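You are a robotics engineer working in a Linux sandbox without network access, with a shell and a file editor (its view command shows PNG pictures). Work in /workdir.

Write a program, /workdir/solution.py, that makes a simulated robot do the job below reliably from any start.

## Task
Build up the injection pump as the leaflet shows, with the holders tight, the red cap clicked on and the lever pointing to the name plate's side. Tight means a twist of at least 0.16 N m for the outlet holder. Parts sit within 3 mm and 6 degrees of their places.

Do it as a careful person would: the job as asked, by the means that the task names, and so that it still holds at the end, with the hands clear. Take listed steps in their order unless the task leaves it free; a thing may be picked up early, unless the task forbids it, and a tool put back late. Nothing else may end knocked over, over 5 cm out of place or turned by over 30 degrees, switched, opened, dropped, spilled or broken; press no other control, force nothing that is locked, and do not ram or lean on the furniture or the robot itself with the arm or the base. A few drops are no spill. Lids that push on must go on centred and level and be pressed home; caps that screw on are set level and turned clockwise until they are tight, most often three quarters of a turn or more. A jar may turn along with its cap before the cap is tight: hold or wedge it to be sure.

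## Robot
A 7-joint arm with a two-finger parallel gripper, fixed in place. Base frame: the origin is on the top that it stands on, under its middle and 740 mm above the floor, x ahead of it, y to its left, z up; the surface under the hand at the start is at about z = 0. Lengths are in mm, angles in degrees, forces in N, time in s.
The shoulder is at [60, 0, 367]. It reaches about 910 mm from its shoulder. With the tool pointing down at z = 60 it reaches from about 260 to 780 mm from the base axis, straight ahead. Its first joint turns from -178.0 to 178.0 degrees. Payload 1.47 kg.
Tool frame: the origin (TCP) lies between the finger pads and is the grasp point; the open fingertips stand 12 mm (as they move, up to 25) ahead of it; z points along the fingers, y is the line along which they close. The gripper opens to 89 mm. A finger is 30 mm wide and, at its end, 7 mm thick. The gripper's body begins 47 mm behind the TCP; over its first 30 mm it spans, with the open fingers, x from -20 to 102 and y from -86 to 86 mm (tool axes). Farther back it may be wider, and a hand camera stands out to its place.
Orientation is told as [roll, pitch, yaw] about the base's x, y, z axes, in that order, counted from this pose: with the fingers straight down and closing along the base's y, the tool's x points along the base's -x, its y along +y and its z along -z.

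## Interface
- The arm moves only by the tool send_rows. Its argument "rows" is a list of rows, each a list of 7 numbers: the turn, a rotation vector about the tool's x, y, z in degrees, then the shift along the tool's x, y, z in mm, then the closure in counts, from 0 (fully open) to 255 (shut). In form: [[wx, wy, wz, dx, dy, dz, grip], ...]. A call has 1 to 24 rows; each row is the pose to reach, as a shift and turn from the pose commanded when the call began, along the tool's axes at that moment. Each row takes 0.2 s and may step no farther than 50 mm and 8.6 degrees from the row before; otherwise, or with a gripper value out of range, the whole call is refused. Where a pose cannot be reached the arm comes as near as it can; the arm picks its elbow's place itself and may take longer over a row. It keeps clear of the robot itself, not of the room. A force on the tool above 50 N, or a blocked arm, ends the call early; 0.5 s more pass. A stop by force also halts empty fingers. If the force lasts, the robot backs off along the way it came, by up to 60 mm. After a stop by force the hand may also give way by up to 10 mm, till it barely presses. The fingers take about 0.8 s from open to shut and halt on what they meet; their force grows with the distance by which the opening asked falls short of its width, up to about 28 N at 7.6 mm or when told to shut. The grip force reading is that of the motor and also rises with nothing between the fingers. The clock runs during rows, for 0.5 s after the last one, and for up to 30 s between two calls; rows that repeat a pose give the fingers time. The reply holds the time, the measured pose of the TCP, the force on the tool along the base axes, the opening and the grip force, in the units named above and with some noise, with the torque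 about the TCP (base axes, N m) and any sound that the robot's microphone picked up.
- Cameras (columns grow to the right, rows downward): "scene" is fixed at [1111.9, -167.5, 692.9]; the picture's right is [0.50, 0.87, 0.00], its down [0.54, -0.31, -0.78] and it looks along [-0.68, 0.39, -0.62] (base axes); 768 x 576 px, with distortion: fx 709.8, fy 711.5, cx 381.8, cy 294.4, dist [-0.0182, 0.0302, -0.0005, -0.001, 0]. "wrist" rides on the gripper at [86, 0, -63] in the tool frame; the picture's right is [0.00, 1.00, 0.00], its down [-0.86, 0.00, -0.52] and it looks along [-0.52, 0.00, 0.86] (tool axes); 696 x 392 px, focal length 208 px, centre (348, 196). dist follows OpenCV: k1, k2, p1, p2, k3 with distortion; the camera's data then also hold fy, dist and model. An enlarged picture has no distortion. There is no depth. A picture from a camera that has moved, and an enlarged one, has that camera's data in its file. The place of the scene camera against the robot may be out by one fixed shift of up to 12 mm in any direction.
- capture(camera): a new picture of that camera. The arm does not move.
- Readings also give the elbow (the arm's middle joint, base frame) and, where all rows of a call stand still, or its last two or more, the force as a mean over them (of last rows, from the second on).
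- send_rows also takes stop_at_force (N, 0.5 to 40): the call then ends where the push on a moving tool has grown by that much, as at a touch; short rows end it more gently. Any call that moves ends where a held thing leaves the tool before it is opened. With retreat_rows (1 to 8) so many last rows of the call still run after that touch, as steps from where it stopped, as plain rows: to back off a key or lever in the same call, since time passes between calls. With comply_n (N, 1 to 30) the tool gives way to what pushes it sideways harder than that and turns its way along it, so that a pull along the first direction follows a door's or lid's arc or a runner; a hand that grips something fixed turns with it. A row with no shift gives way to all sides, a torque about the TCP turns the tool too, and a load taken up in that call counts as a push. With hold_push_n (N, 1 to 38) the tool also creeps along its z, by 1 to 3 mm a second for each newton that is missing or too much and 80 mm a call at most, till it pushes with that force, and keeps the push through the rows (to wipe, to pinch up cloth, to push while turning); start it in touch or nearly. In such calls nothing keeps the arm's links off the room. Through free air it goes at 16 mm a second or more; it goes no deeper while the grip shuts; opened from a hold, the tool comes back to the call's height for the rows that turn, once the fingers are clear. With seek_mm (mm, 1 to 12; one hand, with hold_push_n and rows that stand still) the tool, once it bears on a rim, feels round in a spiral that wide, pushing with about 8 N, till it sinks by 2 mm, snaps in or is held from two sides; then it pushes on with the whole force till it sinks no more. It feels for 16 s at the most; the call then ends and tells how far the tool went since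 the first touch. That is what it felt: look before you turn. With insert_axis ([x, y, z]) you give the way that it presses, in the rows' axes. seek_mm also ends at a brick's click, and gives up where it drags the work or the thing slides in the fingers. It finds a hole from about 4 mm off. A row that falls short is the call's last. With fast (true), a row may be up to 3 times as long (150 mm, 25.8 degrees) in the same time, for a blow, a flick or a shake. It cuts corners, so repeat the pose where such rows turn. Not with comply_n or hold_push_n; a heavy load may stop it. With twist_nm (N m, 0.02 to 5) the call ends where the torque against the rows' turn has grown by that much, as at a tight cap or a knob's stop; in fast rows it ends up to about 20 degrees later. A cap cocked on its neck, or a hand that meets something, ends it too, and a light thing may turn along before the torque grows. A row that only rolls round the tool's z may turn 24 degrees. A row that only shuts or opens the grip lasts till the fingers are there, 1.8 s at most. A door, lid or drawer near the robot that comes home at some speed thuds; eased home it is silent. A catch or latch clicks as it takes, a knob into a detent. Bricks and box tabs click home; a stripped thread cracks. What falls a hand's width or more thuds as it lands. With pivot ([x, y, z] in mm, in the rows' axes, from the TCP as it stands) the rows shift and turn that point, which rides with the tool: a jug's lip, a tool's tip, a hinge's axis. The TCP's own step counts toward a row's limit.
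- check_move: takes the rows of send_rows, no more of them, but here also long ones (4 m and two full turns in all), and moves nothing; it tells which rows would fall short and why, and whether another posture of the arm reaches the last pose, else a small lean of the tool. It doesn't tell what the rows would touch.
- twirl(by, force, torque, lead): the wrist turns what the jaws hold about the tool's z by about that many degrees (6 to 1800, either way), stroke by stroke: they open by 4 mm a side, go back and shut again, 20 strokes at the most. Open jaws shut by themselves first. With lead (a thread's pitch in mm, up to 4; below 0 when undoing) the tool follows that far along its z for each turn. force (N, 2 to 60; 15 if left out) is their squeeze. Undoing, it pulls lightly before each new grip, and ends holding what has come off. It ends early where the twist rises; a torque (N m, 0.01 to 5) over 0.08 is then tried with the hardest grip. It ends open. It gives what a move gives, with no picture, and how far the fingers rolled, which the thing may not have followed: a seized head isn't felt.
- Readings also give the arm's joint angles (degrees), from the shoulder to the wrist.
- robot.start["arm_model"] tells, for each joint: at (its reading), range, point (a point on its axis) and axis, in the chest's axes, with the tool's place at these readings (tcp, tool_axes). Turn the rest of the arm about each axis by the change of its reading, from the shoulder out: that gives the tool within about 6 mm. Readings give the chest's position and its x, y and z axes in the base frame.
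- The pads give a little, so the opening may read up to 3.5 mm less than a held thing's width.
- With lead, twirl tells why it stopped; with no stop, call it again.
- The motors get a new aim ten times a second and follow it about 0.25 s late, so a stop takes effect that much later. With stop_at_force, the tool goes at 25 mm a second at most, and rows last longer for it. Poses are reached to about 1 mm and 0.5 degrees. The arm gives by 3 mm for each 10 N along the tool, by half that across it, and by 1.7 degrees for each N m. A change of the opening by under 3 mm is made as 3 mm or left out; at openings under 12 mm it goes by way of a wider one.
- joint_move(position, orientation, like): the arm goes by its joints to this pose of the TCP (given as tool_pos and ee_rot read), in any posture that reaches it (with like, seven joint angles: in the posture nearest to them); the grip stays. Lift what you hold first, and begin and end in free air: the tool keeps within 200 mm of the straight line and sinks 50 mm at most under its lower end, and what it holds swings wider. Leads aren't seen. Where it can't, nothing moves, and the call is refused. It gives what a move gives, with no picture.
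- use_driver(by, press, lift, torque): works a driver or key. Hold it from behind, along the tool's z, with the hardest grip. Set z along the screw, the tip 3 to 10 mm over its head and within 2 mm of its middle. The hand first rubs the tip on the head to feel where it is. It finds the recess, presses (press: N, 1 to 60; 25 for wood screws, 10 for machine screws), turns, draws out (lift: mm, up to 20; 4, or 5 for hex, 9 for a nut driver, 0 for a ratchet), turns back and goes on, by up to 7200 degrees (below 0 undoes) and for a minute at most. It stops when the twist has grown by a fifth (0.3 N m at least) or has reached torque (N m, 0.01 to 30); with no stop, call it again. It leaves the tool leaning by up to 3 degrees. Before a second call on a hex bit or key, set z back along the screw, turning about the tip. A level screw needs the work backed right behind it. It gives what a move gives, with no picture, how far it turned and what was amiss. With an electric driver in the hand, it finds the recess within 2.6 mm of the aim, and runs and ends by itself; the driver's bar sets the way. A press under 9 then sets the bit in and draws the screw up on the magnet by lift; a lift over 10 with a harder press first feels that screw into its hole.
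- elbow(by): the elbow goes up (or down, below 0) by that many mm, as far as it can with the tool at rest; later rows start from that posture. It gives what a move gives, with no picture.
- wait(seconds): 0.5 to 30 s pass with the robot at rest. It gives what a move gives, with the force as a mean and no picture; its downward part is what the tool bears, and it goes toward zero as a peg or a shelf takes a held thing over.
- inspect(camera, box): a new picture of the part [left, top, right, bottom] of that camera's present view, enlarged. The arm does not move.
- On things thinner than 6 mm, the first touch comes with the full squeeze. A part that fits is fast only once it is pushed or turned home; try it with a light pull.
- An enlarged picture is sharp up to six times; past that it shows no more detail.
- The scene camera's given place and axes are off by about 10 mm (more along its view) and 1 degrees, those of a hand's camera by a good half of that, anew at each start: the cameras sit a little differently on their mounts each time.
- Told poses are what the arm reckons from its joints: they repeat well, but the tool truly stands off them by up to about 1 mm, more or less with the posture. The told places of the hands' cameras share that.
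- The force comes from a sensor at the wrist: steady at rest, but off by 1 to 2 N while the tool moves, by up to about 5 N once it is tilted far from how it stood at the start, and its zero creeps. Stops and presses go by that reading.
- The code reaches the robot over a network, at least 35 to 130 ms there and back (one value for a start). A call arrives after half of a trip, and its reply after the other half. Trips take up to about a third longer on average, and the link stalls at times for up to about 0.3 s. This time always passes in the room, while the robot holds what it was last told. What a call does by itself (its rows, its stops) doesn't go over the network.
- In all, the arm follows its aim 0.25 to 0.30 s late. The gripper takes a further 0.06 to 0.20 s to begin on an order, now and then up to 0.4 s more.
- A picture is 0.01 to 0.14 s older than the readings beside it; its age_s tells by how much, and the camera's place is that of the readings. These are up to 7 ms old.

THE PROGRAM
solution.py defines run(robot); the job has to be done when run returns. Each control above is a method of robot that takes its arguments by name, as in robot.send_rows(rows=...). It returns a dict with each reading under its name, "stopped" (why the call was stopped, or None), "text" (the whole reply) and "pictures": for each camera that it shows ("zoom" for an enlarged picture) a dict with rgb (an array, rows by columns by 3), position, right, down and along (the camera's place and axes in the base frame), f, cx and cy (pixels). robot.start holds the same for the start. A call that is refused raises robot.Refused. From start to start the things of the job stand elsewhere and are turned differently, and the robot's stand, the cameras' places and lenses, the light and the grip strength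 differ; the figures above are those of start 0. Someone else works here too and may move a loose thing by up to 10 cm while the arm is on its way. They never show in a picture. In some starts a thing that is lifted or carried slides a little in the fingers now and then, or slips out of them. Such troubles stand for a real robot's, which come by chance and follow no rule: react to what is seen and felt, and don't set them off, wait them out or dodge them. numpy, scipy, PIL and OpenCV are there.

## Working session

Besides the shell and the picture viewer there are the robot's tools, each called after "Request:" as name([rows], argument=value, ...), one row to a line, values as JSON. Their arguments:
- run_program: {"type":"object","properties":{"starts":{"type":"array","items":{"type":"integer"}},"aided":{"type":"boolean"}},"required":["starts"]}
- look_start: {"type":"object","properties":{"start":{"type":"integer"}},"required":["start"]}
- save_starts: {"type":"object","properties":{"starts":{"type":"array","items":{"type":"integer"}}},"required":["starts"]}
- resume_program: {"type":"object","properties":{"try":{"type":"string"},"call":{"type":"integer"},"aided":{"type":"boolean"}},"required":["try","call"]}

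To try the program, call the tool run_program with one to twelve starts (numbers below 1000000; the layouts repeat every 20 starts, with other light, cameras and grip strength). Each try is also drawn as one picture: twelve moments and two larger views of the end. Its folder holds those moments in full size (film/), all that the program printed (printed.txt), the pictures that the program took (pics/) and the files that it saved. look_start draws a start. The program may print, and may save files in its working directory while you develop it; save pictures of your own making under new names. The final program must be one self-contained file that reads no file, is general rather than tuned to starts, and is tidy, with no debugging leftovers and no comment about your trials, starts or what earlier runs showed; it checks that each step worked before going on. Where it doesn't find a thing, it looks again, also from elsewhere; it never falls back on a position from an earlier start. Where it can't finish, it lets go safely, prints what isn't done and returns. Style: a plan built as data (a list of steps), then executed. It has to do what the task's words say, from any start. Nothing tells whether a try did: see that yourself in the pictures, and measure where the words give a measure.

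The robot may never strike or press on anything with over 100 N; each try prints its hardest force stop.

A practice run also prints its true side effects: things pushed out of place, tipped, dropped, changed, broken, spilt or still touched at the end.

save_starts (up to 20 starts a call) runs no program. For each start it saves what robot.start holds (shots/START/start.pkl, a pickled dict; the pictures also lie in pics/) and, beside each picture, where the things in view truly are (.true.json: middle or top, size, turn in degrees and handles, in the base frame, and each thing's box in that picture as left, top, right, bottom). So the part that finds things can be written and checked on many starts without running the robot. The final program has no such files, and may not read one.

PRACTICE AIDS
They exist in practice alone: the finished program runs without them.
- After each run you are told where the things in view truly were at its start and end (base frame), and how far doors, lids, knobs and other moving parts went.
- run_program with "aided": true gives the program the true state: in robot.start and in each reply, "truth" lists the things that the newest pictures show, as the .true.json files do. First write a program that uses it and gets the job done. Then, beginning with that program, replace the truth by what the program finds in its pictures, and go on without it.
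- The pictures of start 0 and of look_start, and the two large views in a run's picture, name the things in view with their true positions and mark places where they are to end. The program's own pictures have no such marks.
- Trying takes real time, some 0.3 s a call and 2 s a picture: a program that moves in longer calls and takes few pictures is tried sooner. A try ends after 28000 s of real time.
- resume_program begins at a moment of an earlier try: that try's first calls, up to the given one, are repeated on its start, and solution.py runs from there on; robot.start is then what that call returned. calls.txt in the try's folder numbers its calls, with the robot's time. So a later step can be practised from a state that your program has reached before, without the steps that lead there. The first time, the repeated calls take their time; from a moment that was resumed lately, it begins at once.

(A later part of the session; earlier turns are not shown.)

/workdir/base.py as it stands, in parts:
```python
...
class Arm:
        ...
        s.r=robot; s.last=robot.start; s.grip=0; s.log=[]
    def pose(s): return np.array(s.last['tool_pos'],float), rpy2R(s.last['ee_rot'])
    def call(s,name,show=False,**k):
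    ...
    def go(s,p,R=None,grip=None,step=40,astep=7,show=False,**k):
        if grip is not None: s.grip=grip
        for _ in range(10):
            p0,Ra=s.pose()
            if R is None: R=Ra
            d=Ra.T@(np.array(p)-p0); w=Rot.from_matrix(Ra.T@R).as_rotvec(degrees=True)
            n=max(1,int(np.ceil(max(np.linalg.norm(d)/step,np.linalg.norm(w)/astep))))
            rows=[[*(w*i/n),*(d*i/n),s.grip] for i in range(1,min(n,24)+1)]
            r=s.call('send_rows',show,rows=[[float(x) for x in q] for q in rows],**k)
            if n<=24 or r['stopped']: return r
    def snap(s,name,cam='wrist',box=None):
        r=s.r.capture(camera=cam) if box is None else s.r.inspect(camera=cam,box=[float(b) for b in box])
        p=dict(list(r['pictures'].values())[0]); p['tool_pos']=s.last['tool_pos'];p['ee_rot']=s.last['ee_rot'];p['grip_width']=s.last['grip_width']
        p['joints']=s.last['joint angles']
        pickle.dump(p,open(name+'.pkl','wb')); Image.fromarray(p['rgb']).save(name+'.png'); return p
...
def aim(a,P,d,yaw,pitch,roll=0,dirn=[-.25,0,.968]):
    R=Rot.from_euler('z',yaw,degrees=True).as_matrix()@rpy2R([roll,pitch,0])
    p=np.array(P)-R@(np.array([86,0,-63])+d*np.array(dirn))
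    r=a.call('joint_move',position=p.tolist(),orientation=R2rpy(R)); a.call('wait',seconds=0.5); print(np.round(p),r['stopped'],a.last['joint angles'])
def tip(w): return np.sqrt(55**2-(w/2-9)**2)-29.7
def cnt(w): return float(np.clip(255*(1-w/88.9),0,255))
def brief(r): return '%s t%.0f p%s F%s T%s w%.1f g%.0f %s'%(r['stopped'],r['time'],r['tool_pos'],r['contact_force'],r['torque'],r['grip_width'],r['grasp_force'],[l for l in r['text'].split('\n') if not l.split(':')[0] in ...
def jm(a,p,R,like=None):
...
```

View /workdir/my/all_a.png

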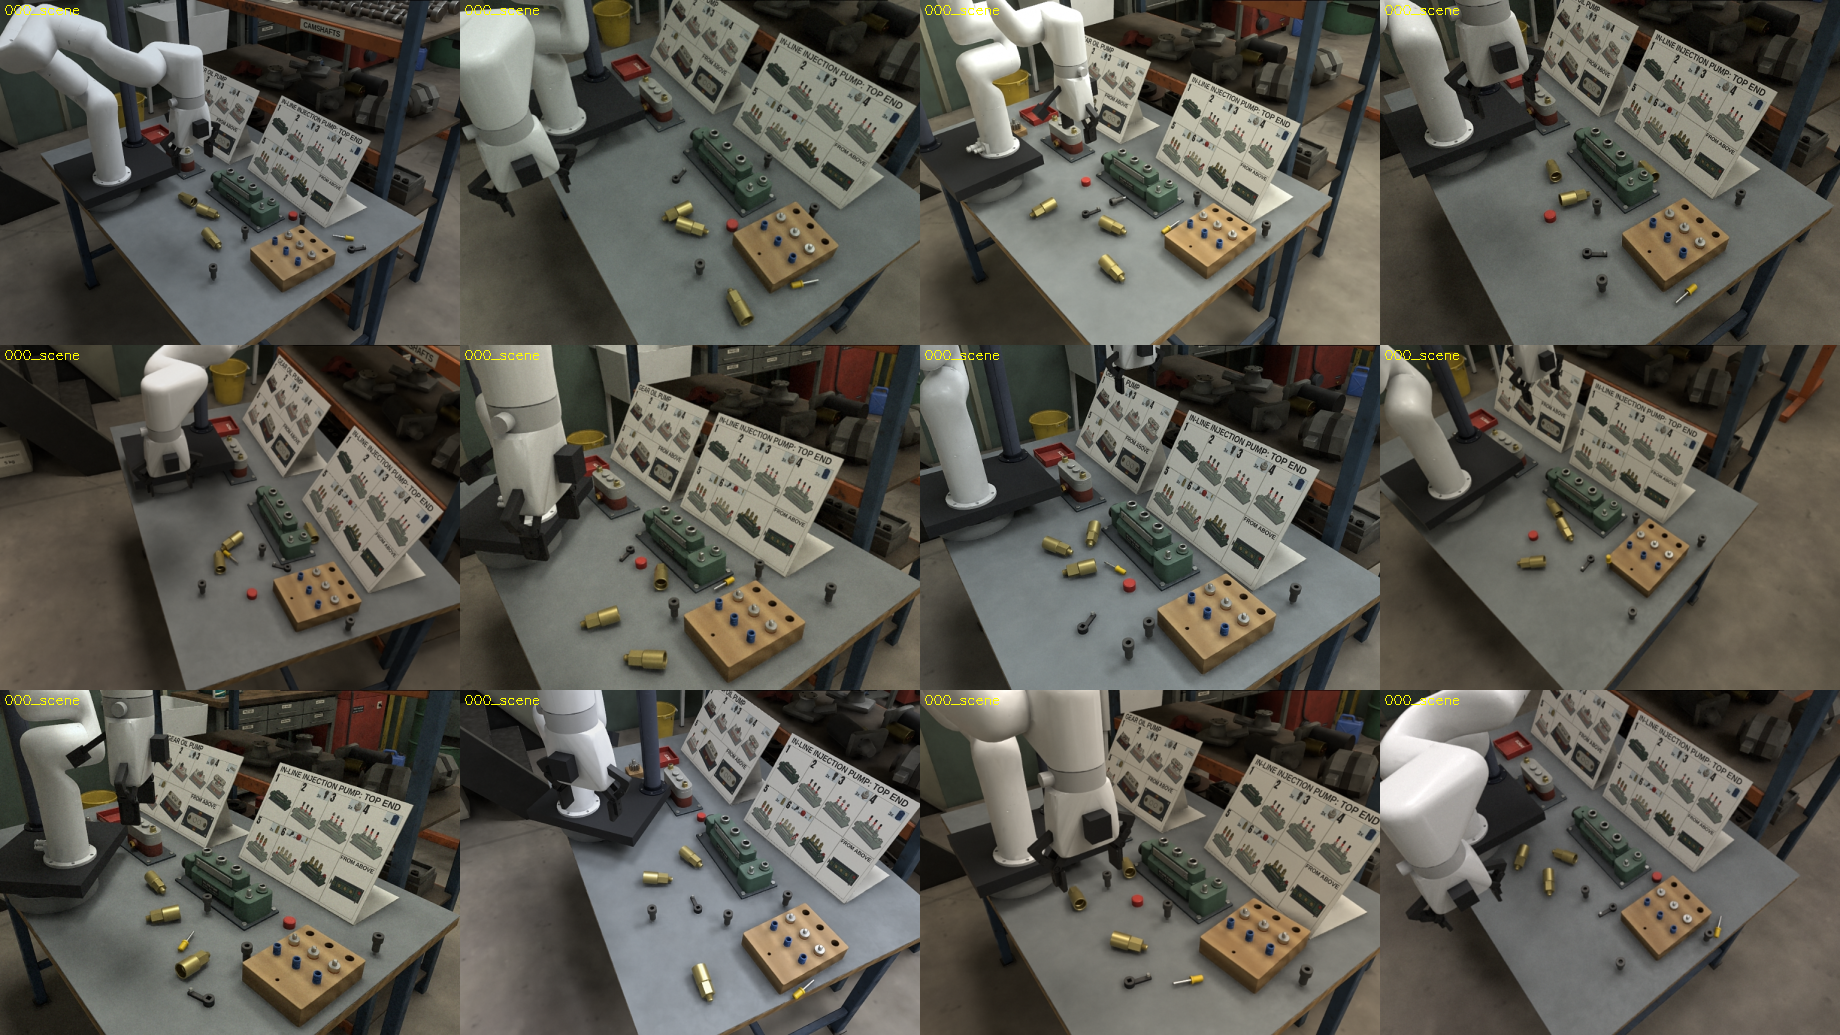

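```bash
mkdir -p /workdir/src && cd /workdir/src && cat > a_geometry.py <<'E'
"""Builds up the in-line injection pump as its leaflet shows.

Every thing is a solid model. The models' edges are matched to pictures of the
wrist camera to find, measure and check the parts, and the same models keep the
hand and the arm clear of the room. Lengths are in mm, angles in degrees, and a
pose is a 4 x 4 matrix in the robot's base frame.
"""
from dataclasses import dataclass, field
from functools import lru_cache

import cv2
import numpy as np
from numpy.linalg import inv, norm
from scipy.optimize import least_squares
from scipy.spatial.transform import Rotation

UP = np.array([0.0, 0.0, 1.0])
FINGERS_DOWN = np.diag([-1.0, 1.0, -1.0, 1.0])


class Trouble(Exception):
    """A step did not work out; it may be tried again."""


# ------------------------------------------------------------------ poses

def shift(x=0.0, y=0.0, z=0.0):
    pose = np.eye(4)
    pose[:3, 3] = x, y, z
    return pose


def turn(axes, degrees):
    pose = np.eye(4)
    pose[:3, :3] = Rotation.from_euler(axes, degrees, degrees=True).as_matrix()
    return pose


def twist(six):
    """The pose for a shift (first three numbers) and a rotation vector."""
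    pose = shift(*six[:3])
    pose[:3, :3] = Rotation.from_rotvec(six[3:], degrees=True).as_matrix()
    return pose


def between(start, end):
    """The shift and rotation vector from one pose to another, in the first one's axes."""
    step = inv(start) @ end
    return np.r_[step[:3, 3], Rotation.from_matrix(step[:3, :3]).as_rotvec(degrees=True)]


def moved(poses, by):
    poses = np.array(poses)
    poses[..., :3, 3] += by
    return poses


def carry(poses, points):
    """Points as they stand after one pose, or after each of many."""
    return points @ poses[..., :3, :3].swapaxes(-1, -2) + poses[..., None, :3, 3]


def unit(vectors):
    return vectors / (norm(vectors, axis=-1, keepdims=True) + 1e-12)


def angle(a, b):
    return np.degrees(np.arccos(np.clip(np.sum(unit(a) * unit(b), -1), -1, 1)))


def grid(*axes):
    return np.stack(np.meshgrid(*axes, indexing="ij"), -1).reshape(-1, len(axes)).astype(float)


def spaced(low, high, spacing):
    return np.linspace(low, high, int(np.ceil(abs(high - low) / spacing)) + 1)


# ----------------------------------------------------------------- solids

class Box:
    """A box along the axes. Only exact pieces are used to measure a pose."""

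    def __init__(self, x, y, z, exact=False):
        self.low, self.high = np.sort(np.array([x, y, z], float)).T
        self.exact = exact

    def distance(self, points):
        out = np.maximum(self.low - points, points - self.high)
        return norm(np.maximum(out, 0), axis=-1) + np.minimum(out.max(-1), 0)

    def surface(self, spacing):
        points = grid(*(spaced(a, b, spacing) for a, b in zip(self.low, self.high)))
        return points[self.distance(points) > -1e-6]

    def edges(self, eye, spacing):
        for axis in range(3):
            values = list(zip(self.low, self.high))
            ticks = spaced(*values[axis], spacing)
            values[axis] = (ticks[1:] + ticks[:-1]) / 2
            points = grid(*values)
            yield points, np.tile(np.eye(3)[axis], (len(points), 1))


class Lathe:
    """An outline of (radius, height) pairs, turned about an upright axis."""
    CELL = 0.1

    def __init__(self, outline, at=(0, 0), exact=True):
        self.outline = np.array(outline, float)
        self.foot = np.array([*at, 0.0])
        self.exact = exact
        radius, bottom, top = self.outline[:, 0].max(), self.outline[:, 1].min(), self.outline[:, 1].max()
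        self.low = self.foot + (-radius, -radius, bottom)
        self.high = self.foot + (radius, radius, top)
        self.corner = np.array([0, bottom - 1])
        self.last_cell = np.round(np.array([radius + 1, top - bottom + 2]) / self.CELL)
        inside = np.zeros(self.last_cell[::-1].astype(int) + 1, np.uint8)
        cv2.fillPoly(inside, [np.round((self.outline - self.corner) / self.CELL).astype(np.int32)], 1)
        self.field = self.CELL * (cv2.distanceTransform(1 - inside, cv2.DIST_L2, 5)
                                  - cv2.distanceTransform(inside, cv2.DIST_L2, 5) + inside)

    def distance(self, points):
        x, y, z = np.moveaxis(points - self.foot, -1, 0)
        wanted = (np.stack([np.hypot(x, y), z], -1) - self.corner) / self.CELL
        cell = np.clip(wanted, 0, self.last_cell)
        index = (cell + 0.5).astype(int)
        value, beyond = self.field[index[..., 1], index[..., 0]], norm(wanted - cell, axis=-1) * self.CELL
        return np.where(beyond > 0, np.hypot(np.maximum(value - 1, 0), beyond + 1), value)

    def ring(self, radius, height, spacing):
        turns = spaced(0, 2 * np.pi, min(spacing / max(radius, 0.1), 0.6))[1:] + 0.03
        out = np.c_[np.cos(turns), np.sin(turns), 0 * turns]
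        return self.foot + radius * out + height * UP, np.cross(UP, out)

    def surface(self, spacing):
        return np.vstack([self.ring(*(a + share * (b - a)), spacing)[0]
                          for a, b in zip(self.outline, self.outline[1:])
                          for share in spaced(0, 1, spacing / norm(b - a))[1:]])

    def edges(self, eye, spacing):
        x, y, _ = eye - self.foot
        for radius, height in self.outline:
            if radius:
                yield self.ring(radius, height, spacing)
        for (radius, bottom), (other, top) in zip(self.outline, self.outline[1:]):
            if radius == other and top - bottom > 2.5 and np.hypot(x, y) > radius:
                heights = spaced(bottom + 0.5, top - 0.5, spacing)
                for side in (-1, 1):
                    limb = np.arctan2(y, x) + side * np.arccos(radius / np.hypot(x, y))
                    yield (self.foot + grid([radius * np.cos(limb)], [radius * np.sin(limb)], heights),
                           np.tile(UP, (len(heights), 1)))


def cylinder(radius, bottom, top, at=(0, 0), exact=False):
    return Lathe([(0, bottom), (radius, bottom), (radius, top), (0, top)], at, exact)


class Shape:
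    """A union of boxes and lathed pieces."""
    FAR = 30.0

    def __init__(self, *pieces):
        self.pieces = pieces
        self.low = np.min([piece.low for piece in pieces], 0)
        self.high = np.max([piece.high for piece in pieces], 0)
        self.middle = (self.low + self.high) / 2
        self.radius = norm(self.high - self.low) / 2
        self.corners = grid(*zip(self.low, self.high))

    def distance(self, points, far=FAR):
        """Signed distances of a list of points, capped at far."""
        result = np.full(len(points), far)
        for piece in self.pieces:
            near = within(points, piece.low - far, piece.high + far)
            result[near] = np.minimum(result[near], piece.distance(points[near]))
        return result

    @lru_cache(maxsize=None)
    def surface(self, spacing=5.0):
        return np.vstack([piece.surface(spacing) for piece in self.pieces])

    def edges(self, eye, spacing, exact):
        """The edge points that show from the eye, and the edges' directions there."""
        found = [edge for piece in self.pieces if piece.exact or not exact for edge in piece.edges(eye, spacing)]
        points, along = (np.vstack(column) for column in zip(*found))
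        shown = ~hidden(points, eye, [Thing(self, np.eye(4))], min(2 * self.radius, 120))
        return points[shown], along[shown]


def within(points, low, high):
    """The numbers of the points that lie in a box."""
    index = np.flatnonzero((points[:, 2] < high[2]) & (points[:, 2] > low[2]))
    for axis in (0, 1):
        values = points[index, axis]
        index = index[(values > low[axis]) & (values < high[axis])]
    return index


@dataclass(eq=False)
class Thing:
    shape: Shape
    pose: np.ndarray
    kind: object = None

    @property
    def middle(self):
        return carry(self.pose, self.shape.middle[None])[0]


def distance(things, points, far=Shape.FAR):
    """For points in an array of any form, the distance to the nearest thing."""
    flat = points.reshape(-1, 3)
    result = np.full(len(flat), far)
    for thing in things:
        corners = carry(thing.pose, thing.shape.corners)
        near = within(flat, corners.min(0) - far, corners.max(0) + far)
        if len(near):
            local = carry(inv(thing.pose), flat[near])
            result[near] = np.minimum(result[near], thing.shape.distance(local, far))
    return result.reshape(points.shape[:-1])


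def hidden(points, eye, things, reach):
    """Which points have one of the things on their way to the eye."""
    steps = np.r_[0.4, 0.9, 1.6, 2.6, np.arange(4, max(reach, 5), 3.0)]
    rays = points[:, None] + steps[:, None] * unit(eye - points)[:, None]
    return (distance(things, rays, far=0.5) < -0.15).any(1)


E
cat > c_arm.py <<'E'
# ---------------------------------------------------------- hand and arm

FULL_OPENING = 88.9
PAD_HALF_WIDTH, PAD_LENGTH = 15.0, 38.0
STAND = Thing(Shape(Box((-150, 125), (-125, 225), (70, 102)), cylinder(112, 0, 70),
                    cylinder(66, 100, 430, (60, 0)), cylinder(32, 100, 500, (-115, 180))), np.eye(4))


def fingertip(opening):
    """How far the fingertips stand ahead of the TCP; they swing on a linkage."""
    return np.sqrt(55 ** 2 - (opening / 2 - 9) ** 2) - 29.7


@lru_cache(maxsize=None)
def hand(opening):
    """The gripper with its camera in the tool's axes, fingers first."""
    half, tip = opening / 2, fingertip(opening)
    finger = [(15, half, half + 7, tip - 14, tip), (15, half, half + 12, tip - 38, tip - 14),
              (14, half, half + 22, tip - 48, tip - 34), (12, half, half + 36, tip - 62, tip - 46),
              (12, 20, 54 + 0.42 * opening, -88, tip - 56)]
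    return Shape(*(Box((-x, x), (side * inner, side * outer), (back, front))
                   for x, inner, outer, back, front in finger for side in (-1, 1)),
                 Box((-22, 22), (-52, 52), (-77, -47)), Box((-38, 38), (-52, 52), (-150, -77)),
                 Box((-60, -30), (-19, 19), (-130, -88)), Box((72, 108), (-20, 20), (-100, -58)),
                 Box((30, 85), (-10, 10), (-145, -90)), Box((-40, 40), (-60, 60), (-180, -150)))


@lru_cache(maxsize=None)
def hand_points(opening):
    """Points on the hand, and the room that each needs; only the fingers' ends may come close."""
    pieces = hand(opening).pieces
    ends = np.vstack([piece.surface(5) for piece in pieces[:4]])
    rest = np.vstack([piece.surface(13) for piece in pieces[4:]])
    return np.vstack([ends, rest]), np.r_[np.zeros(len(ends)), np.full(len(rest), 3.0)]


def told_pose(reading):
    return shift(*reading["tool_pos"]) @ turn("xyz", reading["ee_rot"]) @ FINGERS_DOWN


class Kinematics:
    """The arm's joints, for many postures at once."""
    MARGINS = np.array([12, 12, 60, 10, 15, 28, 22])

    def __init__(self, start):
        model = start["arm_model"]
        chest = shift(*start["chest position"])
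        chest[:3, :3] = np.transpose(start["chest axes"])
        self.home = np.array(model["at"], float)
        self.low, self.high = np.transpose(model["range"]) + np.array([self.MARGINS, -self.MARGINS])
        self.points = carry(chest, np.array(model["point"], float))
        self.axes = unit(np.array(model["axis"]) @ chest[:3, :3].T)
        self.tool = told_pose(start)

    def forward(self, postures):
        """The tool's poses, and each joint's point and axis."""
        pose = np.tile(np.eye(4), (len(postures), 1, 1))
        points, axes = [], []
        for point, axis, change in zip(self.points, self.axes, np.radians(postures - self.home).T):
            points.append(pose[:, :3] @ np.r_[point, 1])
            axes.append(pose[:, :3, :3] @ axis)
            cross = np.zeros((4, 4))
            cross[:3] = np.c_[np.cross(np.eye(3), axis), np.cross(point, axis)]
            change = change[:, None, None]
            pose = pose @ (np.eye(4) + np.sin(change) * cross + (1 - np.cos(change)) * (cross @ cross))
        return pose @ self.tool, np.stack(points, 1), np.stack(axes, 1)

    def solve(self, poses, postures, rounds=30):
        """From given postures to ones that reach the poses, elbow up; also tells which are usable."""
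        postures = np.array(postures, float)
        for round_ in range(rounds):
            tool, points, axes = self.forward(postures)
            spin = Rotation.from_matrix(poses[:, :3, :3] @ tool[:, :3, :3].swapaxes(1, 2)).as_rotvec()
            error = np.c_[(poses[:, :3, 3] - tool[:, :3, 3]) / 300, spin]
            jacobian = np.concatenate([np.cross(axes, tool[:, None, :3, 3] - points) / 300, axes], 2)
            wish = np.zeros_like(postures)
            if round_ < rounds - 5:
                wish[:, 2] = -0.3 * postures[:, 2]
                wish = np.radians(wish + 0.7 * (np.clip(postures, self.low + 8, self.high - 8) - postures))
            rest = error - np.einsum("nj,njk->nk", wish, jacobian)
            damped = jacobian.swapaxes(1, 2) @ jacobian + 2e-3 * np.eye(6)
            step = np.degrees(wish + (jacobian @ np.linalg.solve(damped, rest[..., None]))[..., 0])
            postures += step / np.maximum(1, abs(step).max(1, keepdims=True) / 25)
        allowed = ((postures >= self.low) & (postures <= self.high)).all(1)
        return postures, allowed & (norm(error, axis=1) < 1e-3)

    def seeds(self, poses):
        """For each pose, postures to start solving from: the arm toward it, the wrist wound every way."""
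        wrist = poses[:, :3] @ (0, 0, -240, 1) - self.points[0]
        wrists = grid([-80, 0, 80], [-120, 0, 120])
        seeds = np.tile([0.0, 15, 0, 110, 0, 55, 0], (len(poses), len(wrists), 1))
        seeds[..., 0] = np.degrees(np.arctan2(wrist[:, 1], wrist[:, 0]))[:, None]
        seeds[..., [4, 6]] = wrists
        return seeds

    def balls(self, postures):
        """The tool's poses, and centres of balls that fill the forearm and the wrist."""
        tool, points, axes = self.forward(postures)
        forearm = [points[:, 5] - back * axes[:, 4] for back in range(0, 350, 40)]
        motor = [points[:, 5] + side * axes[:, 5] for side in (-40, 40)]
        flange = [points[:, 6] - back * axes[:, 6] for back in (30, 65, 100)]
        return tool, np.stack(forearm + motor + flange, 1)


class Arm:
    """The robot's controls, with moves planned round the things in the room."""
    LINK_RADIUS = 55.0

    def __init__(self, robot, obstacles):
        self.robot, self.obstacles = robot, obstacles
        self.reading = robot.start
        self.kinematics = Kinematics(robot.start)
        self.opening = FULL_OPENING
        self.held = None

    @property
    def pose(self):
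        return told_pose(self.reading)

    @property
    def posture(self):
        return np.array(self.reading["joint angles"], float)

    @property
    def width(self):
        return round(self.reading["grip_width"])

    def call(self, control, **arguments):
        try:
            self.reading = getattr(self.robot, control)(**arguments)
        except self.robot.Refused as refusal:
            raise Trouble(f"{control} was refused: {refusal}") from refusal
        return self.reading

    def rest(self, seconds=0.5):
        return self.call("wait", seconds=seconds)

    def send(self, steps, **options):
        closure = float(np.clip(255 * (1 - self.opening / FULL_OPENING), 0, 255))
        return self.call("send_rows", rows=[[*map(float, np.roll(step, 3)), closure] for step in steps], **options)

    def grip(self, opening):
        self.opening = opening
        return self.send([np.zeros(6)] * 2)["grip_width"]

    def line(self, target, stride=20.0, **options):
        """Moves straight to a pose; tells whether a force or a limit cut the move short."""
        way = between(self.pose, target)
        count = int(np.clip(np.ceil(max(norm(way[:3]) / stride, norm(way[3:]) / 5)), 1, 23))
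        steps = [way * min(1, (number + 1) / count) for number in range(count + 1)]
        return bool(self.send(steps, **options)["stopped"])

    def trim(self, target):
        """Takes out what is left of the way to a pose, in free air."""
        for _ in range(4):
            way = between(self.pose, target)
            if norm(way[:3]) < 0.3 and norm(way[3:]) < 0.2:
                break
            self.line(target)

    def room(self, tools, opening, obstacles):
        """For each pose of the tool, the gap between the hand and the obstacles."""
        points, needs = hand_points(opening)
        return np.concatenate([(distance(obstacles, carry(tools[first:first + 100], points)) - needs).min(1)
                               for first in range(0, len(tools), 100)])

    def link_room(self, postures):
        """For each posture, the gap between the arm's links and the room."""
        balls = self.kinematics.balls(postures)[1]
        gaps = distance(self.obstacles(), balls, self.LINK_RADIUS + Shape.FAR)
        return np.minimum(gaps, balls[..., 2]).min(1) - self.LINK_RADIUS

    def body_room(self, postures):
        """For each posture, the gap that the arm, the hand and its load keep from the room."""
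        tools = self.kinematics.forward(postures)[0]
        points, needs = hand_points(self.width)
        if self.held:
            load = carry(self.held.pose, self.held.shape.surface())
            points, needs = np.vstack([points, load]), np.r_[needs, np.zeros(len(load))]
        points = carry(tools, points)
        gaps = np.minimum(distance(self.obstacles(), points), points[..., 2]) - needs
        return np.minimum(gaps.min(1), self.link_room(postures))

    def postures_for(self, poses, then=()):
        """For each pose the best posture and its cost, infinite where there is none.

        From that posture the arm can go on through the poses listed in then.
        """
        seeds = self.kinematics.seeds(poses)
        count = seeds.shape[1]
        postures, usable = self.kinematics.solve(np.repeat(poses, count, 0), seeds.reshape(-1, 7))
        onward = postures.copy()
        for later in (poses, *then):
            live = np.flatnonzero(usable)
            if len(live):
                reached, good = self.kinematics.solve(later[live // count], onward[live], 12)
                usable[live] = good & (abs(reached - onward[live]).max(1) < 45) & (self.link_room(reached) > 10)
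                onward[live] = reached
        cost = norm((postures - self.posture) * [2, 2, 2, 2, 1, 1, 0.5], axis=1) + abs(postures[:, 2])
        cost = np.where(usable, cost, np.inf).reshape(-1, count)
        return postures.reshape(-1, count, 7)[np.arange(len(poses)), cost.argmin(1)], cost.min(1)

    def raised(self, posture, rise):
        """A posture with the tool higher, and nearer to the base where it would be out of reach."""
        tool = self.kinematics.forward(posture[None])[0][0]
        inward = unit((self.kinematics.points[0] - tool[:3, 3]) * (1, 1, 0))
        poses = np.array([moved(tool, rise * (UP + share * inward)) for share in (0, 0.3, 0.8, -0.5)])
        postures, usable = self.kinematics.solve(poses, np.tile(posture, (len(poses), 1)), 15)
        return postures[usable][0] if usable.any() else posture

    def leg_is_clear(self, start, end):
        ends = np.array([start, end])
        postures = np.linspace(start, end, int(norm((end - start) * [12, 12, 8, 9, 5, 5, 3]) / 14) + 2)
        shares = np.linspace(0, 1, len(postures))[:, None]
        wanted = np.minimum(14, (self.body_room(ends) - 1.5 + 25 * np.c_[shares, 1 - shares]).min(1))
        return bool((self.body_room(postures) >= wanted).all())

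    def routes(self, goal):
        """Lists of postures that lead to the goal, the more direct ones first."""
        start = self.posture
        yield [goal]
        for rise in (50, 110, 190, 290):
            above_start, above_goal = self.raised(start, rise), self.raised(goal, rise)
            yield [self.raised((start + goal) / 2, rise), goal]
            yield [above_start, goal]
            yield [above_goal, goal]
            yield [above_start, above_goal, goal]
            yield [above_start, self.raised((above_start + above_goal) / 2, rise), above_goal, goal]

    def swing(self, start, end, target=None):
        """Goes by the joints, in halves where the tool would stray far from a straight line."""
        tools = self.kinematics.forward(np.linspace(start, end, 9))[0]
        places = tools[:, :3, 3]
        strays = norm(places - np.linspace(places[0], places[-1], 9), axis=1).max() > 110
        if strays or places[:, 2].min() < places[[0, -1], 2].min() - 30 or abs(end - start).max() > 160:
            self.swing(start, (start + end) / 2)
            return self.swing((start + end) / 2, end, target)
        target = tools[-1] if target is None else target
        angles = Rotation.from_matrix((target @ FINGERS_DOWN)[:3, :3]).as_euler("xyz", degrees=True)
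        reply = self.call("joint_move", position=target[:3, 3].tolist(), orientation=angles.tolist(), like=end.tolist())
        if reply["stopped"]:
            raise Trouble(f"the arm was stopped on its way: {reply['stopped']}")

    def travel(self, target, posture):
        """Takes the tool through free air to a pose, in the given posture."""
        for route in self.routes(posture):
            legs = [(a, b) for a, b in zip([self.posture] + route, route) if a is not b]
            if all(self.leg_is_clear(*leg) for leg in legs):
                for start, end in legs:
                    self.swing(start, end, target if end is posture else None)
                self.rest()
                return
        raise Trouble("no free way for the arm")


E
cat > /workdir/t10.py <<'E'
import pickle,time,sys
exec(open('src/a_geometry.py').read()+open('src/c_arm.py').read())
np.set_printoptions(precision=1,suppress=True,linewidth=170)
class Rb: start=pickle.load(open('shots/0/start.pkl','rb'))
a=Arm(Rb,lambda:[STAND]); k=a.kinematics
print(k.forward(np.array([[109.8, 27.1, -69.1, 125.4, 34.2, 49.4, 139.2],[95.5, 50.4, -60.0, 135.3, 9.9, 46.0, 116.9]]))[0][:,:3,3])
print(len(hand_points(30)[0]))
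for pitch in (0,45,-45,90,-90):
    P=np.array([shift(398,325,160)@turn('z',y)@turn('y',pitch)@FINGERS_DOWN for y in range(0,360,30)])
    t=time.time(); q,c=a.postures_for(P,[moved(P,-40*UP)]); print(pitch,time.time()-t,c)
    if pitch in(0,90): print(q[np.isfinite(c)])
for r in (200,250,760,780,800):
    P=np.array([shift(r,0,60)@turn('z',y)@FINGERS_DOWN for y in range(0,360,30)]); print(r,a.postures_for(P)[1])
t=time.time(); P=np.array([shift(398,325,160)@FINGERS_DOWN]); q,c=a.postures_for(P); print(a.leg_is_clear(a.posture,q[0]),time.time()-t)
E
cd /workdir; python3 t10.py
```

```text
[[398.6 325.2 199.8]
 [408.3  69.2  99.7]]
1586
0 0.05430126190185547 [ 56.9   inf   inf 149.6 135.8 122.4 109.4  97.   85.3  74.7  65.2  59.9]
[[  43.1   15.1    0.8  128.5   -0.4   36.4 -135.9]
 [  44.    15.1   -0.   128.5    0.1   36.4  133.8]
 [  43.9   15.1    0.1  128.4    0.    36.4  103.8]
 [  43.7   15.1    0.2  128.4   -0.    36.5   73.9]
 [  43.6   15.1    0.3  128.4   -0.1   36.5   44. ]
 [  43.5   15.1    0.4  128.5   -0.2   36.5   14. ]
 [  43.1   15.1    0.8  128.5   -0.4   36.5  -15.8]
 [  42.7   15.1    1.2  128.5   -0.6   36.4  -45.7]
 [  40.6   15.1    3.3  128.5   -1.5   36.4  -75. ]
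 [  43.4   15.1    0.5  128.5   -0.3   36.4 -105.9]]
45 0.05649733543395996 [  inf   inf   inf   inf 173.6 173.  187.4 167.4 157.6 111.   75.9  74.4]
-45 0.06603479385375977 [133.8 175.3 181.9 144.1 119.1 115.8 133.5 153.3 151.6 129.9 111.6 113. ]
90 0.05594587326049805 [  inf   inf   inf   inf 235.6   inf   inf   inf 357.3   inf   inf 164.9]
[[  73.    62.7   -3.2   81.   -53.4  111.3  149.6]
 [ 114.1   73.9  -48.8  154.4 -155.2  101.4 -122.3]
 [  15.6   64.     2.9   78.2   52.4  113.1 -149.1]]
-90 0.05673074722290039 [178.9   inf 193.1 156.8 150.5 184.8   inf   inf   inf   inf 187.9 166.3]
200 [216.  219.8 211.4 214.6 198.6   inf   inf   inf 234.4 238.  233.5 235.2]
250 [221.6 218.2 222.9 214.7 214.4   inf   inf   inf 244.9 237.9 271.4 240. ]
760 [  inf 241.9 230.3 222.4 215.1 208.2 202.2 197.6 194.  191.1 189.4 192.9]
780 [  inf 277.  267.2 260.4 254.3 248.4 243.3 239.2 236.1 233.6 232.3 234.6]
800 [inf inf inf inf inf inf inf inf inf inf inf inf]
True 0.03172016143798828
```

```bash
cd /workdir; cat > exp_head.py <<'E'

import pickle
from PIL import Image
np.set_printoptions(precision=1,suppress=True,linewidth=170)
def brief(r): return '%s t%.0f p%s F%s T%s w%.1f g%.0f %s'%(r['stopped'],r['time'],r['tool_pos'],r['contact_force'],r['torque'],r['grip_width'],r['grasp_force'],[l for l in r['text'].split('\n') if not l.split(':')[0] in ('time','tool_pos','ee_rot','contact_force','torque','grip_width','grasp_force','joint angles','elbow','chest position','chest axes',"joints allow a turn about the tool's z of",'mean force')])
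PUMP0=shift(340.4,325)
OBS=[STAND,Thing(Shape(Box((-130,154),(-57,57),(0,6)),Box((-87,87),(-35,35),(0,94)),Box((92,150),(-41,41),(0,66)),Box((-146,-90),(-24,24),(0,66)),cylinder(13.5,94,106,(0,0)),cylinder(13.5,94,106,(-58,0)),cylinder(17,94,190,(58,0)),Box((225,375),(-120,70),(0,70))),PUMP0),
     Thing(Shape(Box((-210,210),(0,100),(0,300))),shift(357,500)@turn('x',-25))]
MOUNT=np.eye(4);MOUNT[:3,:3]=np.array([[0,1,0],[-.8556,0,-.5176],[-.5176,0,.8556]]).T;MOUNT[:3,3]=86,0,-63
def snap(a,name,P,half,cam='wrist'):
    if cam=='wrist':
        q=carry(inv(a.pose@MOUNT),np.array([P],float))[0];f=208;c=np.array([348,196]);W,H=696,392
    else:
        s=S0['pictures']['scene'];q=np.array([s['right'],s['down'],s['along']])@(np.array(P)-s['position']);f=s['f'];c=np.array([s['cx'],s['cy']]);W,H=768,576
    u=q[:2]/q[2]*f+c;h=half*f/q[2]
    r=a.robot.inspect(camera=cam,box=[float(x) for x in(max(0,u[0]-h*W/H),max(0,u[1]-h),min(W,u[0]+h*W/H),min(H,u[1]+h))])
    p=dict(r['pictures']['zoom']);p.update(tool_pos=a.reading['tool_pos'],ee_rot=a.reading['ee_rot'],grip_width=a.reading['grip_width'])
    pickle.dump(p,open(name+'.pkl','wb'));Image.fromarray(p['rgb']).save(name+'.png')
S0=pickle.load(open('/workdir/shots/0/start.pkl','rb'))
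def mk(robot):
    class R: start=S0
    a=Arm(R,lambda:OBS);a.robot=robot;a.rest();a.opening=a.reading['grip_width'];return a
def goto(a,T,then):
    T=np.array(T).reshape(-1,4,4);q,c=a.postures_for(T,[moved(T,-then*UP)]);i=c.argmin();assert np.isfinite(c[i])
    a.travel(T[i],q[i]);print('goto',q[i],a.posture,between(a.pose,T[i]));return i
def pick(a,T,w,name):
    a.grip(w+10);T=np.array(T).reshape(-1,4,4);i=goto(a,moved(T,60*UP),60);T=T[i]
    a.line(moved(T,8*UP));a.trim(T);a.grip(0);print(name,'grip',brief(a.reading));G=a.pose;a.line(moved(T,80*UP));print('lift',brief(a.reading));return G
E
cat > exp.py <<'E'
def run(robot):
    a=mk(robot);P=np.array([398.4,325,0])
    H=shift(407.07,4.04,21)@turn('z',89.4)@turn('y',96.6)
    t=fingertip(33.6)
    G=shift(0,0,27)@shift(15.5,0,0)@turn('y',-50)@FINGERS_DOWN@shift(15,0,-t)
    G2=shift(0,0,27)@shift(15.5,0,0)@turn('y',-50)@FINGERS_DOWN@shift(-15,0,-t)
    for g in (G,G2): print((H@g)[:3],carry(H@g,np.array([[15,0,t],[-15,0,t],[86,0,-63]])))
    g=G if carry(H@G,np.array([[15,0,t],[-15,0,t]]))[:,2].min()>0 else G2
    T=pick(a,H@g,33.6,'hol');g=inv(H)@T;snap(a,'hol_lift',carry(a.pose,np.array([[0,0,15.]]))[0],60)
    C=np.array([shift(*P)@shift(z=165)@turn('z',y)@g for y in (75,90,105)])
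    i=goto(a,C,65);a.trim(C[i]);a.rest();snap(a,'hol_hover',P+175*UP,70)
    s=a.line(moved(C[i],-45*UP),3,stop_at_force=8,comply_n=2);print('in1',C[i][2,3]-165,brief(a.reading))
    s=a.line(moved(a.pose,-25*UP),1.5,stop_at_force=8,comply_n=2);print('in2',brief(a.reading))
    snap(a,'hol_in',P+130*UP,70)
    a.grip(44);print('open',brief(a.reading));a.line(moved(a.pose,70*UP));a.rest();snap(a,'hol_rel',P+130*UP,70);snap(a,'hol_scene',P+140*UP,70,'scene')
    C=np.array([shift(*P)@shift(z=240)@turn('z',y)@FINGERS_DOWN for y in (90,120,150)])
    i=goto(a,C,70);snap(a,'hol_top',P+160*UP,50);a.grip(42)
    T=moved(C[i],(100+48+fingertip(29)-240)*UP);a.line(T,5,stop_at_force=8);a.trim(T);print(brief(a.reading))
    for k in range(6):
        r=a.call('twirl',by=360,force=25,torque=0.25,lead=1.5);print(brief(r),r['ee_rot'],r['joint angles'])
        snap(a,'tw%d'%k,P+130*UP,60,'scene')
        if r['stopped']: break
    a.opening=44;a.line(moved(a.pose,60*UP));a.rest();snap(a,'hol_done',P+150*UP,50)
E
cat src/a_geometry.py src/c_arm.py exp_head.py exp.py > solution.py
```

```text
(no output)
```

Request:
resume_program(try="009_start0", call=58)

```text
start 0: the program crashed; ended at 71 s after 2 calls; force stops 0; side effects: none; picture: runs/010_start0/film.png
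truly, at the start (base frame, mm): pumping element middle [610.0, 71.0, 26.0], turned 35.0 degrees; delivery valve middle [590.0, 325.0, 53.0], turned 0.0 degrees; delivery spring middle [590.0, 275.0, 57.0], turned 0.0 degrees; pumping element middle [754.0, 206.0, 26.0], turned 20.0 degrees; delivery valve middle [640.0, 325.0, 53.0], turned 0.0 degrees; delivery spring middle [640.0, 275.0, 57.0], turned 0.0 degrees; pumping element middle [441.0, 223.0, 26.0], turned -107.0 degrees; delivery valve middle [690.0, 325.0, 53.0], turned 0.0 degrees; delivery spring middle [690.0, 275.0, 57.0], turned 0.0 degrees; dipstick middle [751.0, 393.0, 8.0], turned -147.0 degrees; speed lever middle [194.0, 123.0, 8.0], turned 140.0 degrees; outlet holder middle [407.0, 44.0, 17.0], turned 89.0 degrees; outlet holder middle [311.0, 201.0, 17.0], turned 50.0 degrees; outlet holder middle [518.0, 408.0, 17.0], turned 94.0 degrees; breather cap middle [443.0, 427.0, 10.0], turned -33.0 degrees; pump parts block middle [640.0, 300.0, 27.0], turned 0.0 degrees
truly, at the end (base frame, mm): pumping element middle [398.0, 325.0, 95.0], turned 35.0 degrees; delivery valve middle [399.0, 325.0, 128.0], turned 0.0 degrees; delivery spring middle [399.0, 325.0, 144.0], turned 0.0 degrees; pumping element middle [754.0, 206.0, 26.0], turned 20.0 degrees; delivery valve middle [640.0, 325.0, 53.0], turned 0.0 degrees; delivery spring middle [640.0, 275.0, 57.0], turned 0.0 degrees; pumping element middle [441.0, 223.0, 26.0], turned -107.0 degrees; delivery valve middle [690.0, 325.0, 53.0], turned 0.0 degrees; delivery spring middle [690.0, 275.0, 57.0], turned 0.0 degrees; dipstick middle [751.0, 393.0, 8.0], turned -147.0 degrees; speed lever middle [194.0, 123.0, 8.0], turned 140.0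 degrees; outlet holder middle [407.0, 44.0, 17.0], turned 89.0 degrees; outlet holder middle [311.0, 201.0, 17.0], turned 50.0 degrees; outlet holder middle [518.0, 408.0, 17.0], turned 94.0 degrees; breather cap middle [443.0, 427.0, 10.0], turned -33.0 degrees; leaflet middle [357.0, 597.0, 133.0], turned 3.0 degrees
[[ -0.   -1.   -0.  407.4]
 [ -0.7   0.   -0.7  36.7]
 [  0.7   0.   -0.7  30.4]] [[407.1   8.5  24.3]
 [407.3  29.1   2.5]
 [407.3  23.4 136.2]]
[[ -0.   -1.   -0.  407.6]
 [ -0.7   0.   -0.7  57.4]
 [  0.7   0.   -0.7   8.6]] [[407.3  29.1   2.5]
 [407.5  49.7 -19.3]
 [407.5  44.  114.4]]
Traceback (most recent call last):
  File "solution.py", line 522, in run
    T=pick(a,H@g,33.6,'hol');g=inv(H)@T;snap(a,'hol_lift',carry(a.pose,np.array([[0,0,15.]]))[0],60)
  File "solution.py", line 512, in pick
    a.grip(w+10);T=np.array(T).reshape(-1,4,4);i=goto(a,moved(T,60*UP),60);T=T[i]
                                                 ~~~~^^^^^^^^^^^^^^^^^^^^^
  File "solution.py", line 509, in goto
    T=np.array(T).reshape(-1,4,4);q,c=a.postures_for(T,[moved(T,-then*UP)]);i=c.argmin();assert np.isfinite(c[i])
                                                                                                ~~~~~~~~~~~^^^^^^
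AssertionError
```

```bash
cd /workdir; cat > t10.py <<'E'
exec(open('src/a_geometry.py').read()+open('src/c_arm.py').read()+open('exp_head.py').read())
class Rb: start=S0
a=Arm(Rb,lambda:OBS); k=a.kinematics
H=shift(407.07,4.04,21)@turn('z',89.4)@turn('y',96.6)
t=fingertip(33.6)
G=shift(0,0,27)@shift(15.5,0,0)@turn('y',-50)@FINGERS_DOWN@shift(15,0,-t)
P=moved(H@G,60*UP)[None]
s=k.seeds(P)[0];q,u=k.solve(np.repeat(P,len(s),0),s);print(q,u,a.link_room(q),k.low,k.high, [between(x,P[0]) for x in k.forward(q)[0]])
E
python3 t10.py
```

```text
[[   2.2   28.7   25.5  133.3  -58.5   66.7 -194.6]
 [  35.3   25.9   -7.8  135.   -46.1   55.5  157.3]
 [  35.4   25.9   -7.9  135.   -46.1   55.4  157.3]
 [   2.1   28.7   25.6  133.3  -58.5   66.8 -194.5]
 [  35.9   25.9   -8.4  135.   -45.9   55.3  157.1]
 [  35.7   25.9   -8.2  135.   -46.    55.3  157.2]
 [   2.2   28.7   25.5  133.3  -58.5   66.7 -194.5]
 [  31.9   25.8   -4.4  134.8  -47.5   56.5  158.3]
 [  36.    25.9   -8.4  135.   -45.9   55.3  157.1]] [False False False False False False False False False] [30. 30. 30. 30. 30. 30. 30. 30. 30.] [-163. -104. -115.    7. -160.  -67. -153.] [163. 106. 115. 171. 160. 150. 153.] [array([ 0., -0., -0., -0., -0., -0.]), array([ 0.,  0.,  0.,  0., -0.,  0.]), array([ 0.,  0.,  0.,  0., -0.,  0.]), array([ 0., -0., -0., -0., -0., -0.]), array([ 0.,  0.,  0.,  0., -0.,  0.]), array([ 0.,  0.,  0.,  0., -0.,  0.]), array([ 0., -0., -0., -0., -0., -0.]), array([ 0.,  0.,  0.,  0., -0.,  0.]), array([ 0.,  0.,  0.,  0., -0.,  0.])]
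```

```bash
cd /workdir; python3 - <<'E'
s=open('src/c_arm.py').read()
s=s.replace("MARGINS = np.array([12, 12, 60, 10, 15, 28, 22])","MARGINS = np.array([12, 12, 60, 10, 15, 28, 16])")
s=s.replace("wish[:, 2] = -0.3 * postures[:, 2]","wish[:, 2] = -0.15 * postures[:, 2]")
s=s.replace("wish + 0.7 * (np.clip(postures, self.low + 8, self.high - 8) - postures)","wish + 1.5 * (np.clip(postures, self.low + 14, self.high - 14) - postures)")
open('src/c_arm.py','w').write(s)
E
python3 t10.py; cat src/a_geometry.py src/c_arm.py exp_head.py exp.py > solution.py
```

```text
[[ -35.4   57.2   66.6  131.   -80.2   99.  -184.4]
 [  50.4   27.5  -22.6  135.8  -39.3   51.   152.5]
 [  51.6   27.8  -23.7  135.9  -38.7   50.7  152. ]
 [ -35.7   57.9   67.1  131.   -80.6   99.7 -184.3]
 [  52.1   27.9  -24.2  135.9  -38.4   50.5  151.8]
 [  52.4   27.9  -24.5  135.9  -38.2   50.4  151.7]
 [ -35.5   57.4   66.8  131.   -80.3   99.3 -184.4]
 [  40.    26.2  -12.5  135.2  -44.2   54.1  155.9]
 [  52.5   27.9  -24.6  135.9  -38.2   50.4  151.7]] [False  True  True False  True  True False  True  True] [30. 30. 30. 30. 30. 30. 30. 30. 30.] [-163. -104. -115.    7. -160.  -67. -159.] [163. 106. 115. 171. 160. 150. 159.] [array([ 0.,  0.,  0.,  0., -0., -0.]), array([ 0.,  0.,  0.,  0., -0.,  0.]), array([ 0.,  0.,  0.,  0., -0.,  0.]), array([ 0.,  0.,  0.,  0., -0., -0.]), array([ 0.,  0.,  0.,  0., -0.,  0.]), array([ 0.,  0.,  0.,  0., -0.,  0.]), array([ 0.,  0.,  0.,  0., -0., -0.]), array([ 0.,  0.,  0.,  0., -0.,  0.]), array([ 0.,  0.,  0.,  0., -0.,  0.])]
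```

Request:
resume_program(try="009_start0", call=58)

```text
start 0: the program crashed; ended at 84 s after 13 calls; force stops 0; side effects: fip holder0 is still touched; picture: runs/011_start0/film.png
truly, at the start (base frame, mm): pumping element middle [610.0, 71.0, 26.0], turned 35.0 degrees; delivery valve middle [590.0, 325.0, 53.0], turned 0.0 degrees; delivery spring middle [590.0, 275.0, 57.0], turned 0.0 degrees; pumping element middle [754.0, 206.0, 26.0], turned 20.0 degrees; delivery valve middle [640.0, 325.0, 53.0], turned 0.0 degrees; delivery spring middle [640.0, 275.0, 57.0], turned 0.0 degrees; pumping element middle [441.0, 223.0, 26.0], turned -107.0 degrees; delivery valve middle [690.0, 325.0, 53.0], turned 0.0 degrees; delivery spring middle [690.0, 275.0, 57.0], turned 0.0 degrees; dipstick middle [751.0, 393.0, 8.0], turned -147.0 degrees; speed lever middle [194.0, 123.0, 8.0], turned 140.0 degrees; outlet holder middle [407.0, 44.0, 17.0], turned 89.0 degrees; outlet holder middle [311.0, 201.0, 17.0], turned 50.0 degrees; outlet holder middle [518.0, 408.0, 17.0], turned 94.0 degrees; breather cap middle [443.0, 427.0, 10.0], turned -33.0 degrees; pump parts block middle [640.0, 300.0, 27.0], turned 0.0 degrees
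truly, at the end (base frame, mm): pumping element middle [398.0, 325.0, 95.0], turned 35.0 degrees; delivery valve middle [399.0, 325.0, 128.0], turned 0.0 degrees; delivery spring middle [399.0, 325.0, 144.0], turned 0.0 degrees; pumping element middle [754.0, 206.0, 26.0], turned 20.0 degrees; delivery valve middle [640.0, 325.0, 53.0], turned 0.0 degrees; delivery spring middle [640.0, 275.0, 57.0], turned 0.0 degrees; pumping element middle [441.0, 223.0, 26.0], turned -107.0 degrees; delivery valve middle [690.0, 325.0, 53.0], turned 0.0 degrees; delivery spring middle [690.0, 275.0, 57.0], turned 0.0 degrees; dipstick middle [751.0, 393.0, 8.0], turned -147.0 degrees; speed lever middle [194.0, 123.0, 8.0], turned 140.0 degrees; outlet holder middle [407.0, 44.0, 95.0], turned 90.0 degrees; outlet holder middle [311.0, 201.0, 17.0], turned 50.0 degrees; outlet holder middle [518.0, 408.0, 17.0], turned 94.0 degrees; breather cap middle [443.0, 427.0, 10.0], turned -33.0 degrees; pump parts block middle [640.0, 300.0, 27.0], turned 0.0 degrees
[[ -0.   -1.   -0.  407.4]
 [ -0.7   0.   -0.7  36.7]
 [  0.7   0.   -0.7  30.4]] [[407.1   8.5  24.3]
 [407.3  29.1   2.5]
 [407.3  23.4 136.2]]
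[[ -0.   -1.   -0.  407.6]
 [ -0.7   0.   -0.7  57.4]
 [  0.7   0.   -0.7   8.6]] [[407.3  29.1   2.5]
 [407.5  49.7 -19.3]
 [407.5  44.  114.4]]
goto [ 52.5  27.9 -24.6 135.9 -38.2  50.4 151.7] [ 52.4  28.  -24.7 135.8 -38.1  50.4 151.4] [-0.1  0.5  0.   0.1  0.1  0.1]
hol grip None t82 p[407.2, 36.5, 31.1] F[0.0, 0.7, 0.5] T[-0.05, -0.03, 0.06] w33.6 g28 []
lift None t84 p[406.5, 37.3, 109.9] F[0.0, 0.6, -2.3] T[-0.09, -0.01, 0.05] w33.6 g28 []
Traceback (most recent call last):
  File "solution.py", line 524, in run
    i=goto(a,C,65);a.trim(C[i]);a.rest();snap(a,'hol_hover',P+175*UP,70)
  File "solution.py", line 510, in goto
    a.travel(T[i],q[i]);print('goto',q[i],a.posture,between(a.pose,T[i]));return i
    ~~~~~~~~^^^^^^^^^^^
  File "solution.py", line 483, in travel
    raise Trouble("no free way for the arm")
<run_path>.Trouble: no free way for the arm
```

```bash
cd /workdir; cat > mock.py <<'E'
"""Kinematic stand-in for the robot, for offline planner tests."""
class Mock:
    class Refused(Exception): pass
    def __init__(s,start):
        s.start=start; s.k=Kinematics(start); s.q=np.array(start['joint angles'],float); s.T=told_pose(start); s.w=88.8; s.block=0; s.t=0; s.n=0
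    def reply(s,**k):
        s.n+=1
        return dict(stopped=None,text='',time=s.t,tool_pos=s.T[:3,3].tolist(),ee_rot=Rotation.from_matrix((s.T@FINGERS_DOWN)[:3,:3]).as_euler('xyz',degrees=True).tolist(),contact_force=[0,0,0],torque=[0,0,0],grip_width=s.w,grasp_force=0,**{'joint angles':s.q.tolist()},**k)
    def wait(s,seconds): s.t+=seconds+.5; return s.reply()
    def joint_move(s,position,orientation,like):
        s.t+=1+abs(s.q-like).max()/60; s.T=shift(*position)@turn('xyz',orientation)@FINGERS_DOWN; s.q=np.array(like); return s.reply()
    def send_rows(s,rows,**k):
        s.t+=.2*len(rows)+.5; s.T=s.T@twist(np.roll(rows[-1][:6],3)); s.w=max(s.block,88.9*(1-rows[-1][6]/255))
        q,u=s.k.solve(s.T[None],s.q[None],12); s.q=q[0]; return s.reply()
    def twirl(s,**k): r=s.reply(); r['stopped']='x'; return r
E
sed -i 's/cylinder(17,94,190,(58,0))/cylinder(11.5,94,155,(58,0))/' exp_head.py
sed -i 's/shift(z=165)/shift(z=175)/; s/-45\*UP),3/-55*UP),3/; s/C\[i\]\[2,3\]-165/C[i][2,3]-175/; s/goto(a,C,65)/goto(a,C,75)/' exp.py
cat > t11.py <<'E'
exec(open('src/a_geometry.py').read()+open('src/c_arm.py').read()+open('exp_head.py').read()+open('exp.py').read()+open('mock.py').read())
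snap=lambda *a:0
m=Mock(S0);m.block=30;run(m)
E
python3 t11.py | cut -c1-150; cat src/a_geometry.py src/c_arm.py exp_head.py exp.py > solution.py
```

```text
[[ -0.   -1.   -0.  407.4]
 [ -0.7   0.   -0.7  36.7]
 [  0.7   0.   -0.7  30.4]] [[407.1   8.5  24.3]
 [407.3  29.1   2.5]
 [407.3  23.4 136.2]]
[[ -0.   -1.   -0.  407.6]
 [ -0.7   0.   -0.7  57.4]
 [  0.7   0.   -0.7   8.6]] [[407.3  29.1   2.5]
 [407.5  49.7 -19.3]
 [407.5  44.  114.4]]
goto [ 40.   26.2 -12.5 135.2 -44.2  54.1 155.9] [ 40.   26.2 -12.5 135.2 -44.2  54.1 155.9] [ 0.  0.  0. -0. -0.  0.]
hol grip None t13 p[407.41254946597104, 36.74986872572843, 30.399401053995035] F[0, 0, 0] T[0, 0, 0] w30.0 g0 ['']
lift None t14 p[407.4125494659711, 36.74986872572842, 110.39940105399504] F[0, 0, 0] T[0, 0, 0] w30.0 g0 ['']
goto [ 24.7  10.6  -0.3 135.   71.1  53.1  44.2] [ 24.7  10.6  -0.3 135.   71.1  53.1  44.2] [ 0.  0. -0.  0.  0.  0.]
in1 31.414534099601894 None t25 p[401.78972567025465, 312.3493715748887, 151.41453409960192] F[0, 0, 0] T[0, 0, 0] w30.0 g0 ['']
in2 None t29 p[401.78972567025465, 312.3493715748887, 126.41453409960191] F[0, 0, 0] T[0, 0, 0] w30.0 g0 ['']
open None t30 p[401.78972567025465, 312.3493715748887, 126.41453409960191] F[0, 0, 0] T[0, 0, 0] w44.0 g0 ['']
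goto [ 43.2   6.2   0.7 124.8  -0.1  49.1  73.9] [ 43.2   6.2   0.7 124.8  -0.1  49.1  73.9] [-0. -0.  0.  0.  0.  0.]
None t40 p[398.4, 325.00000000000006, 173.0243090408641] F[0, 0, 0] T[0, 0, 0] w42.0 g0 ['']
x t40 p[398.4, 325.00000000000006, 173.0243090408641] F[0, 0, 0] T[0, 0, 0] w42.0 g0 [''] [0.0, 0.0, 150.0] [43.66133836439916, 13.494794959048582, 0.
```

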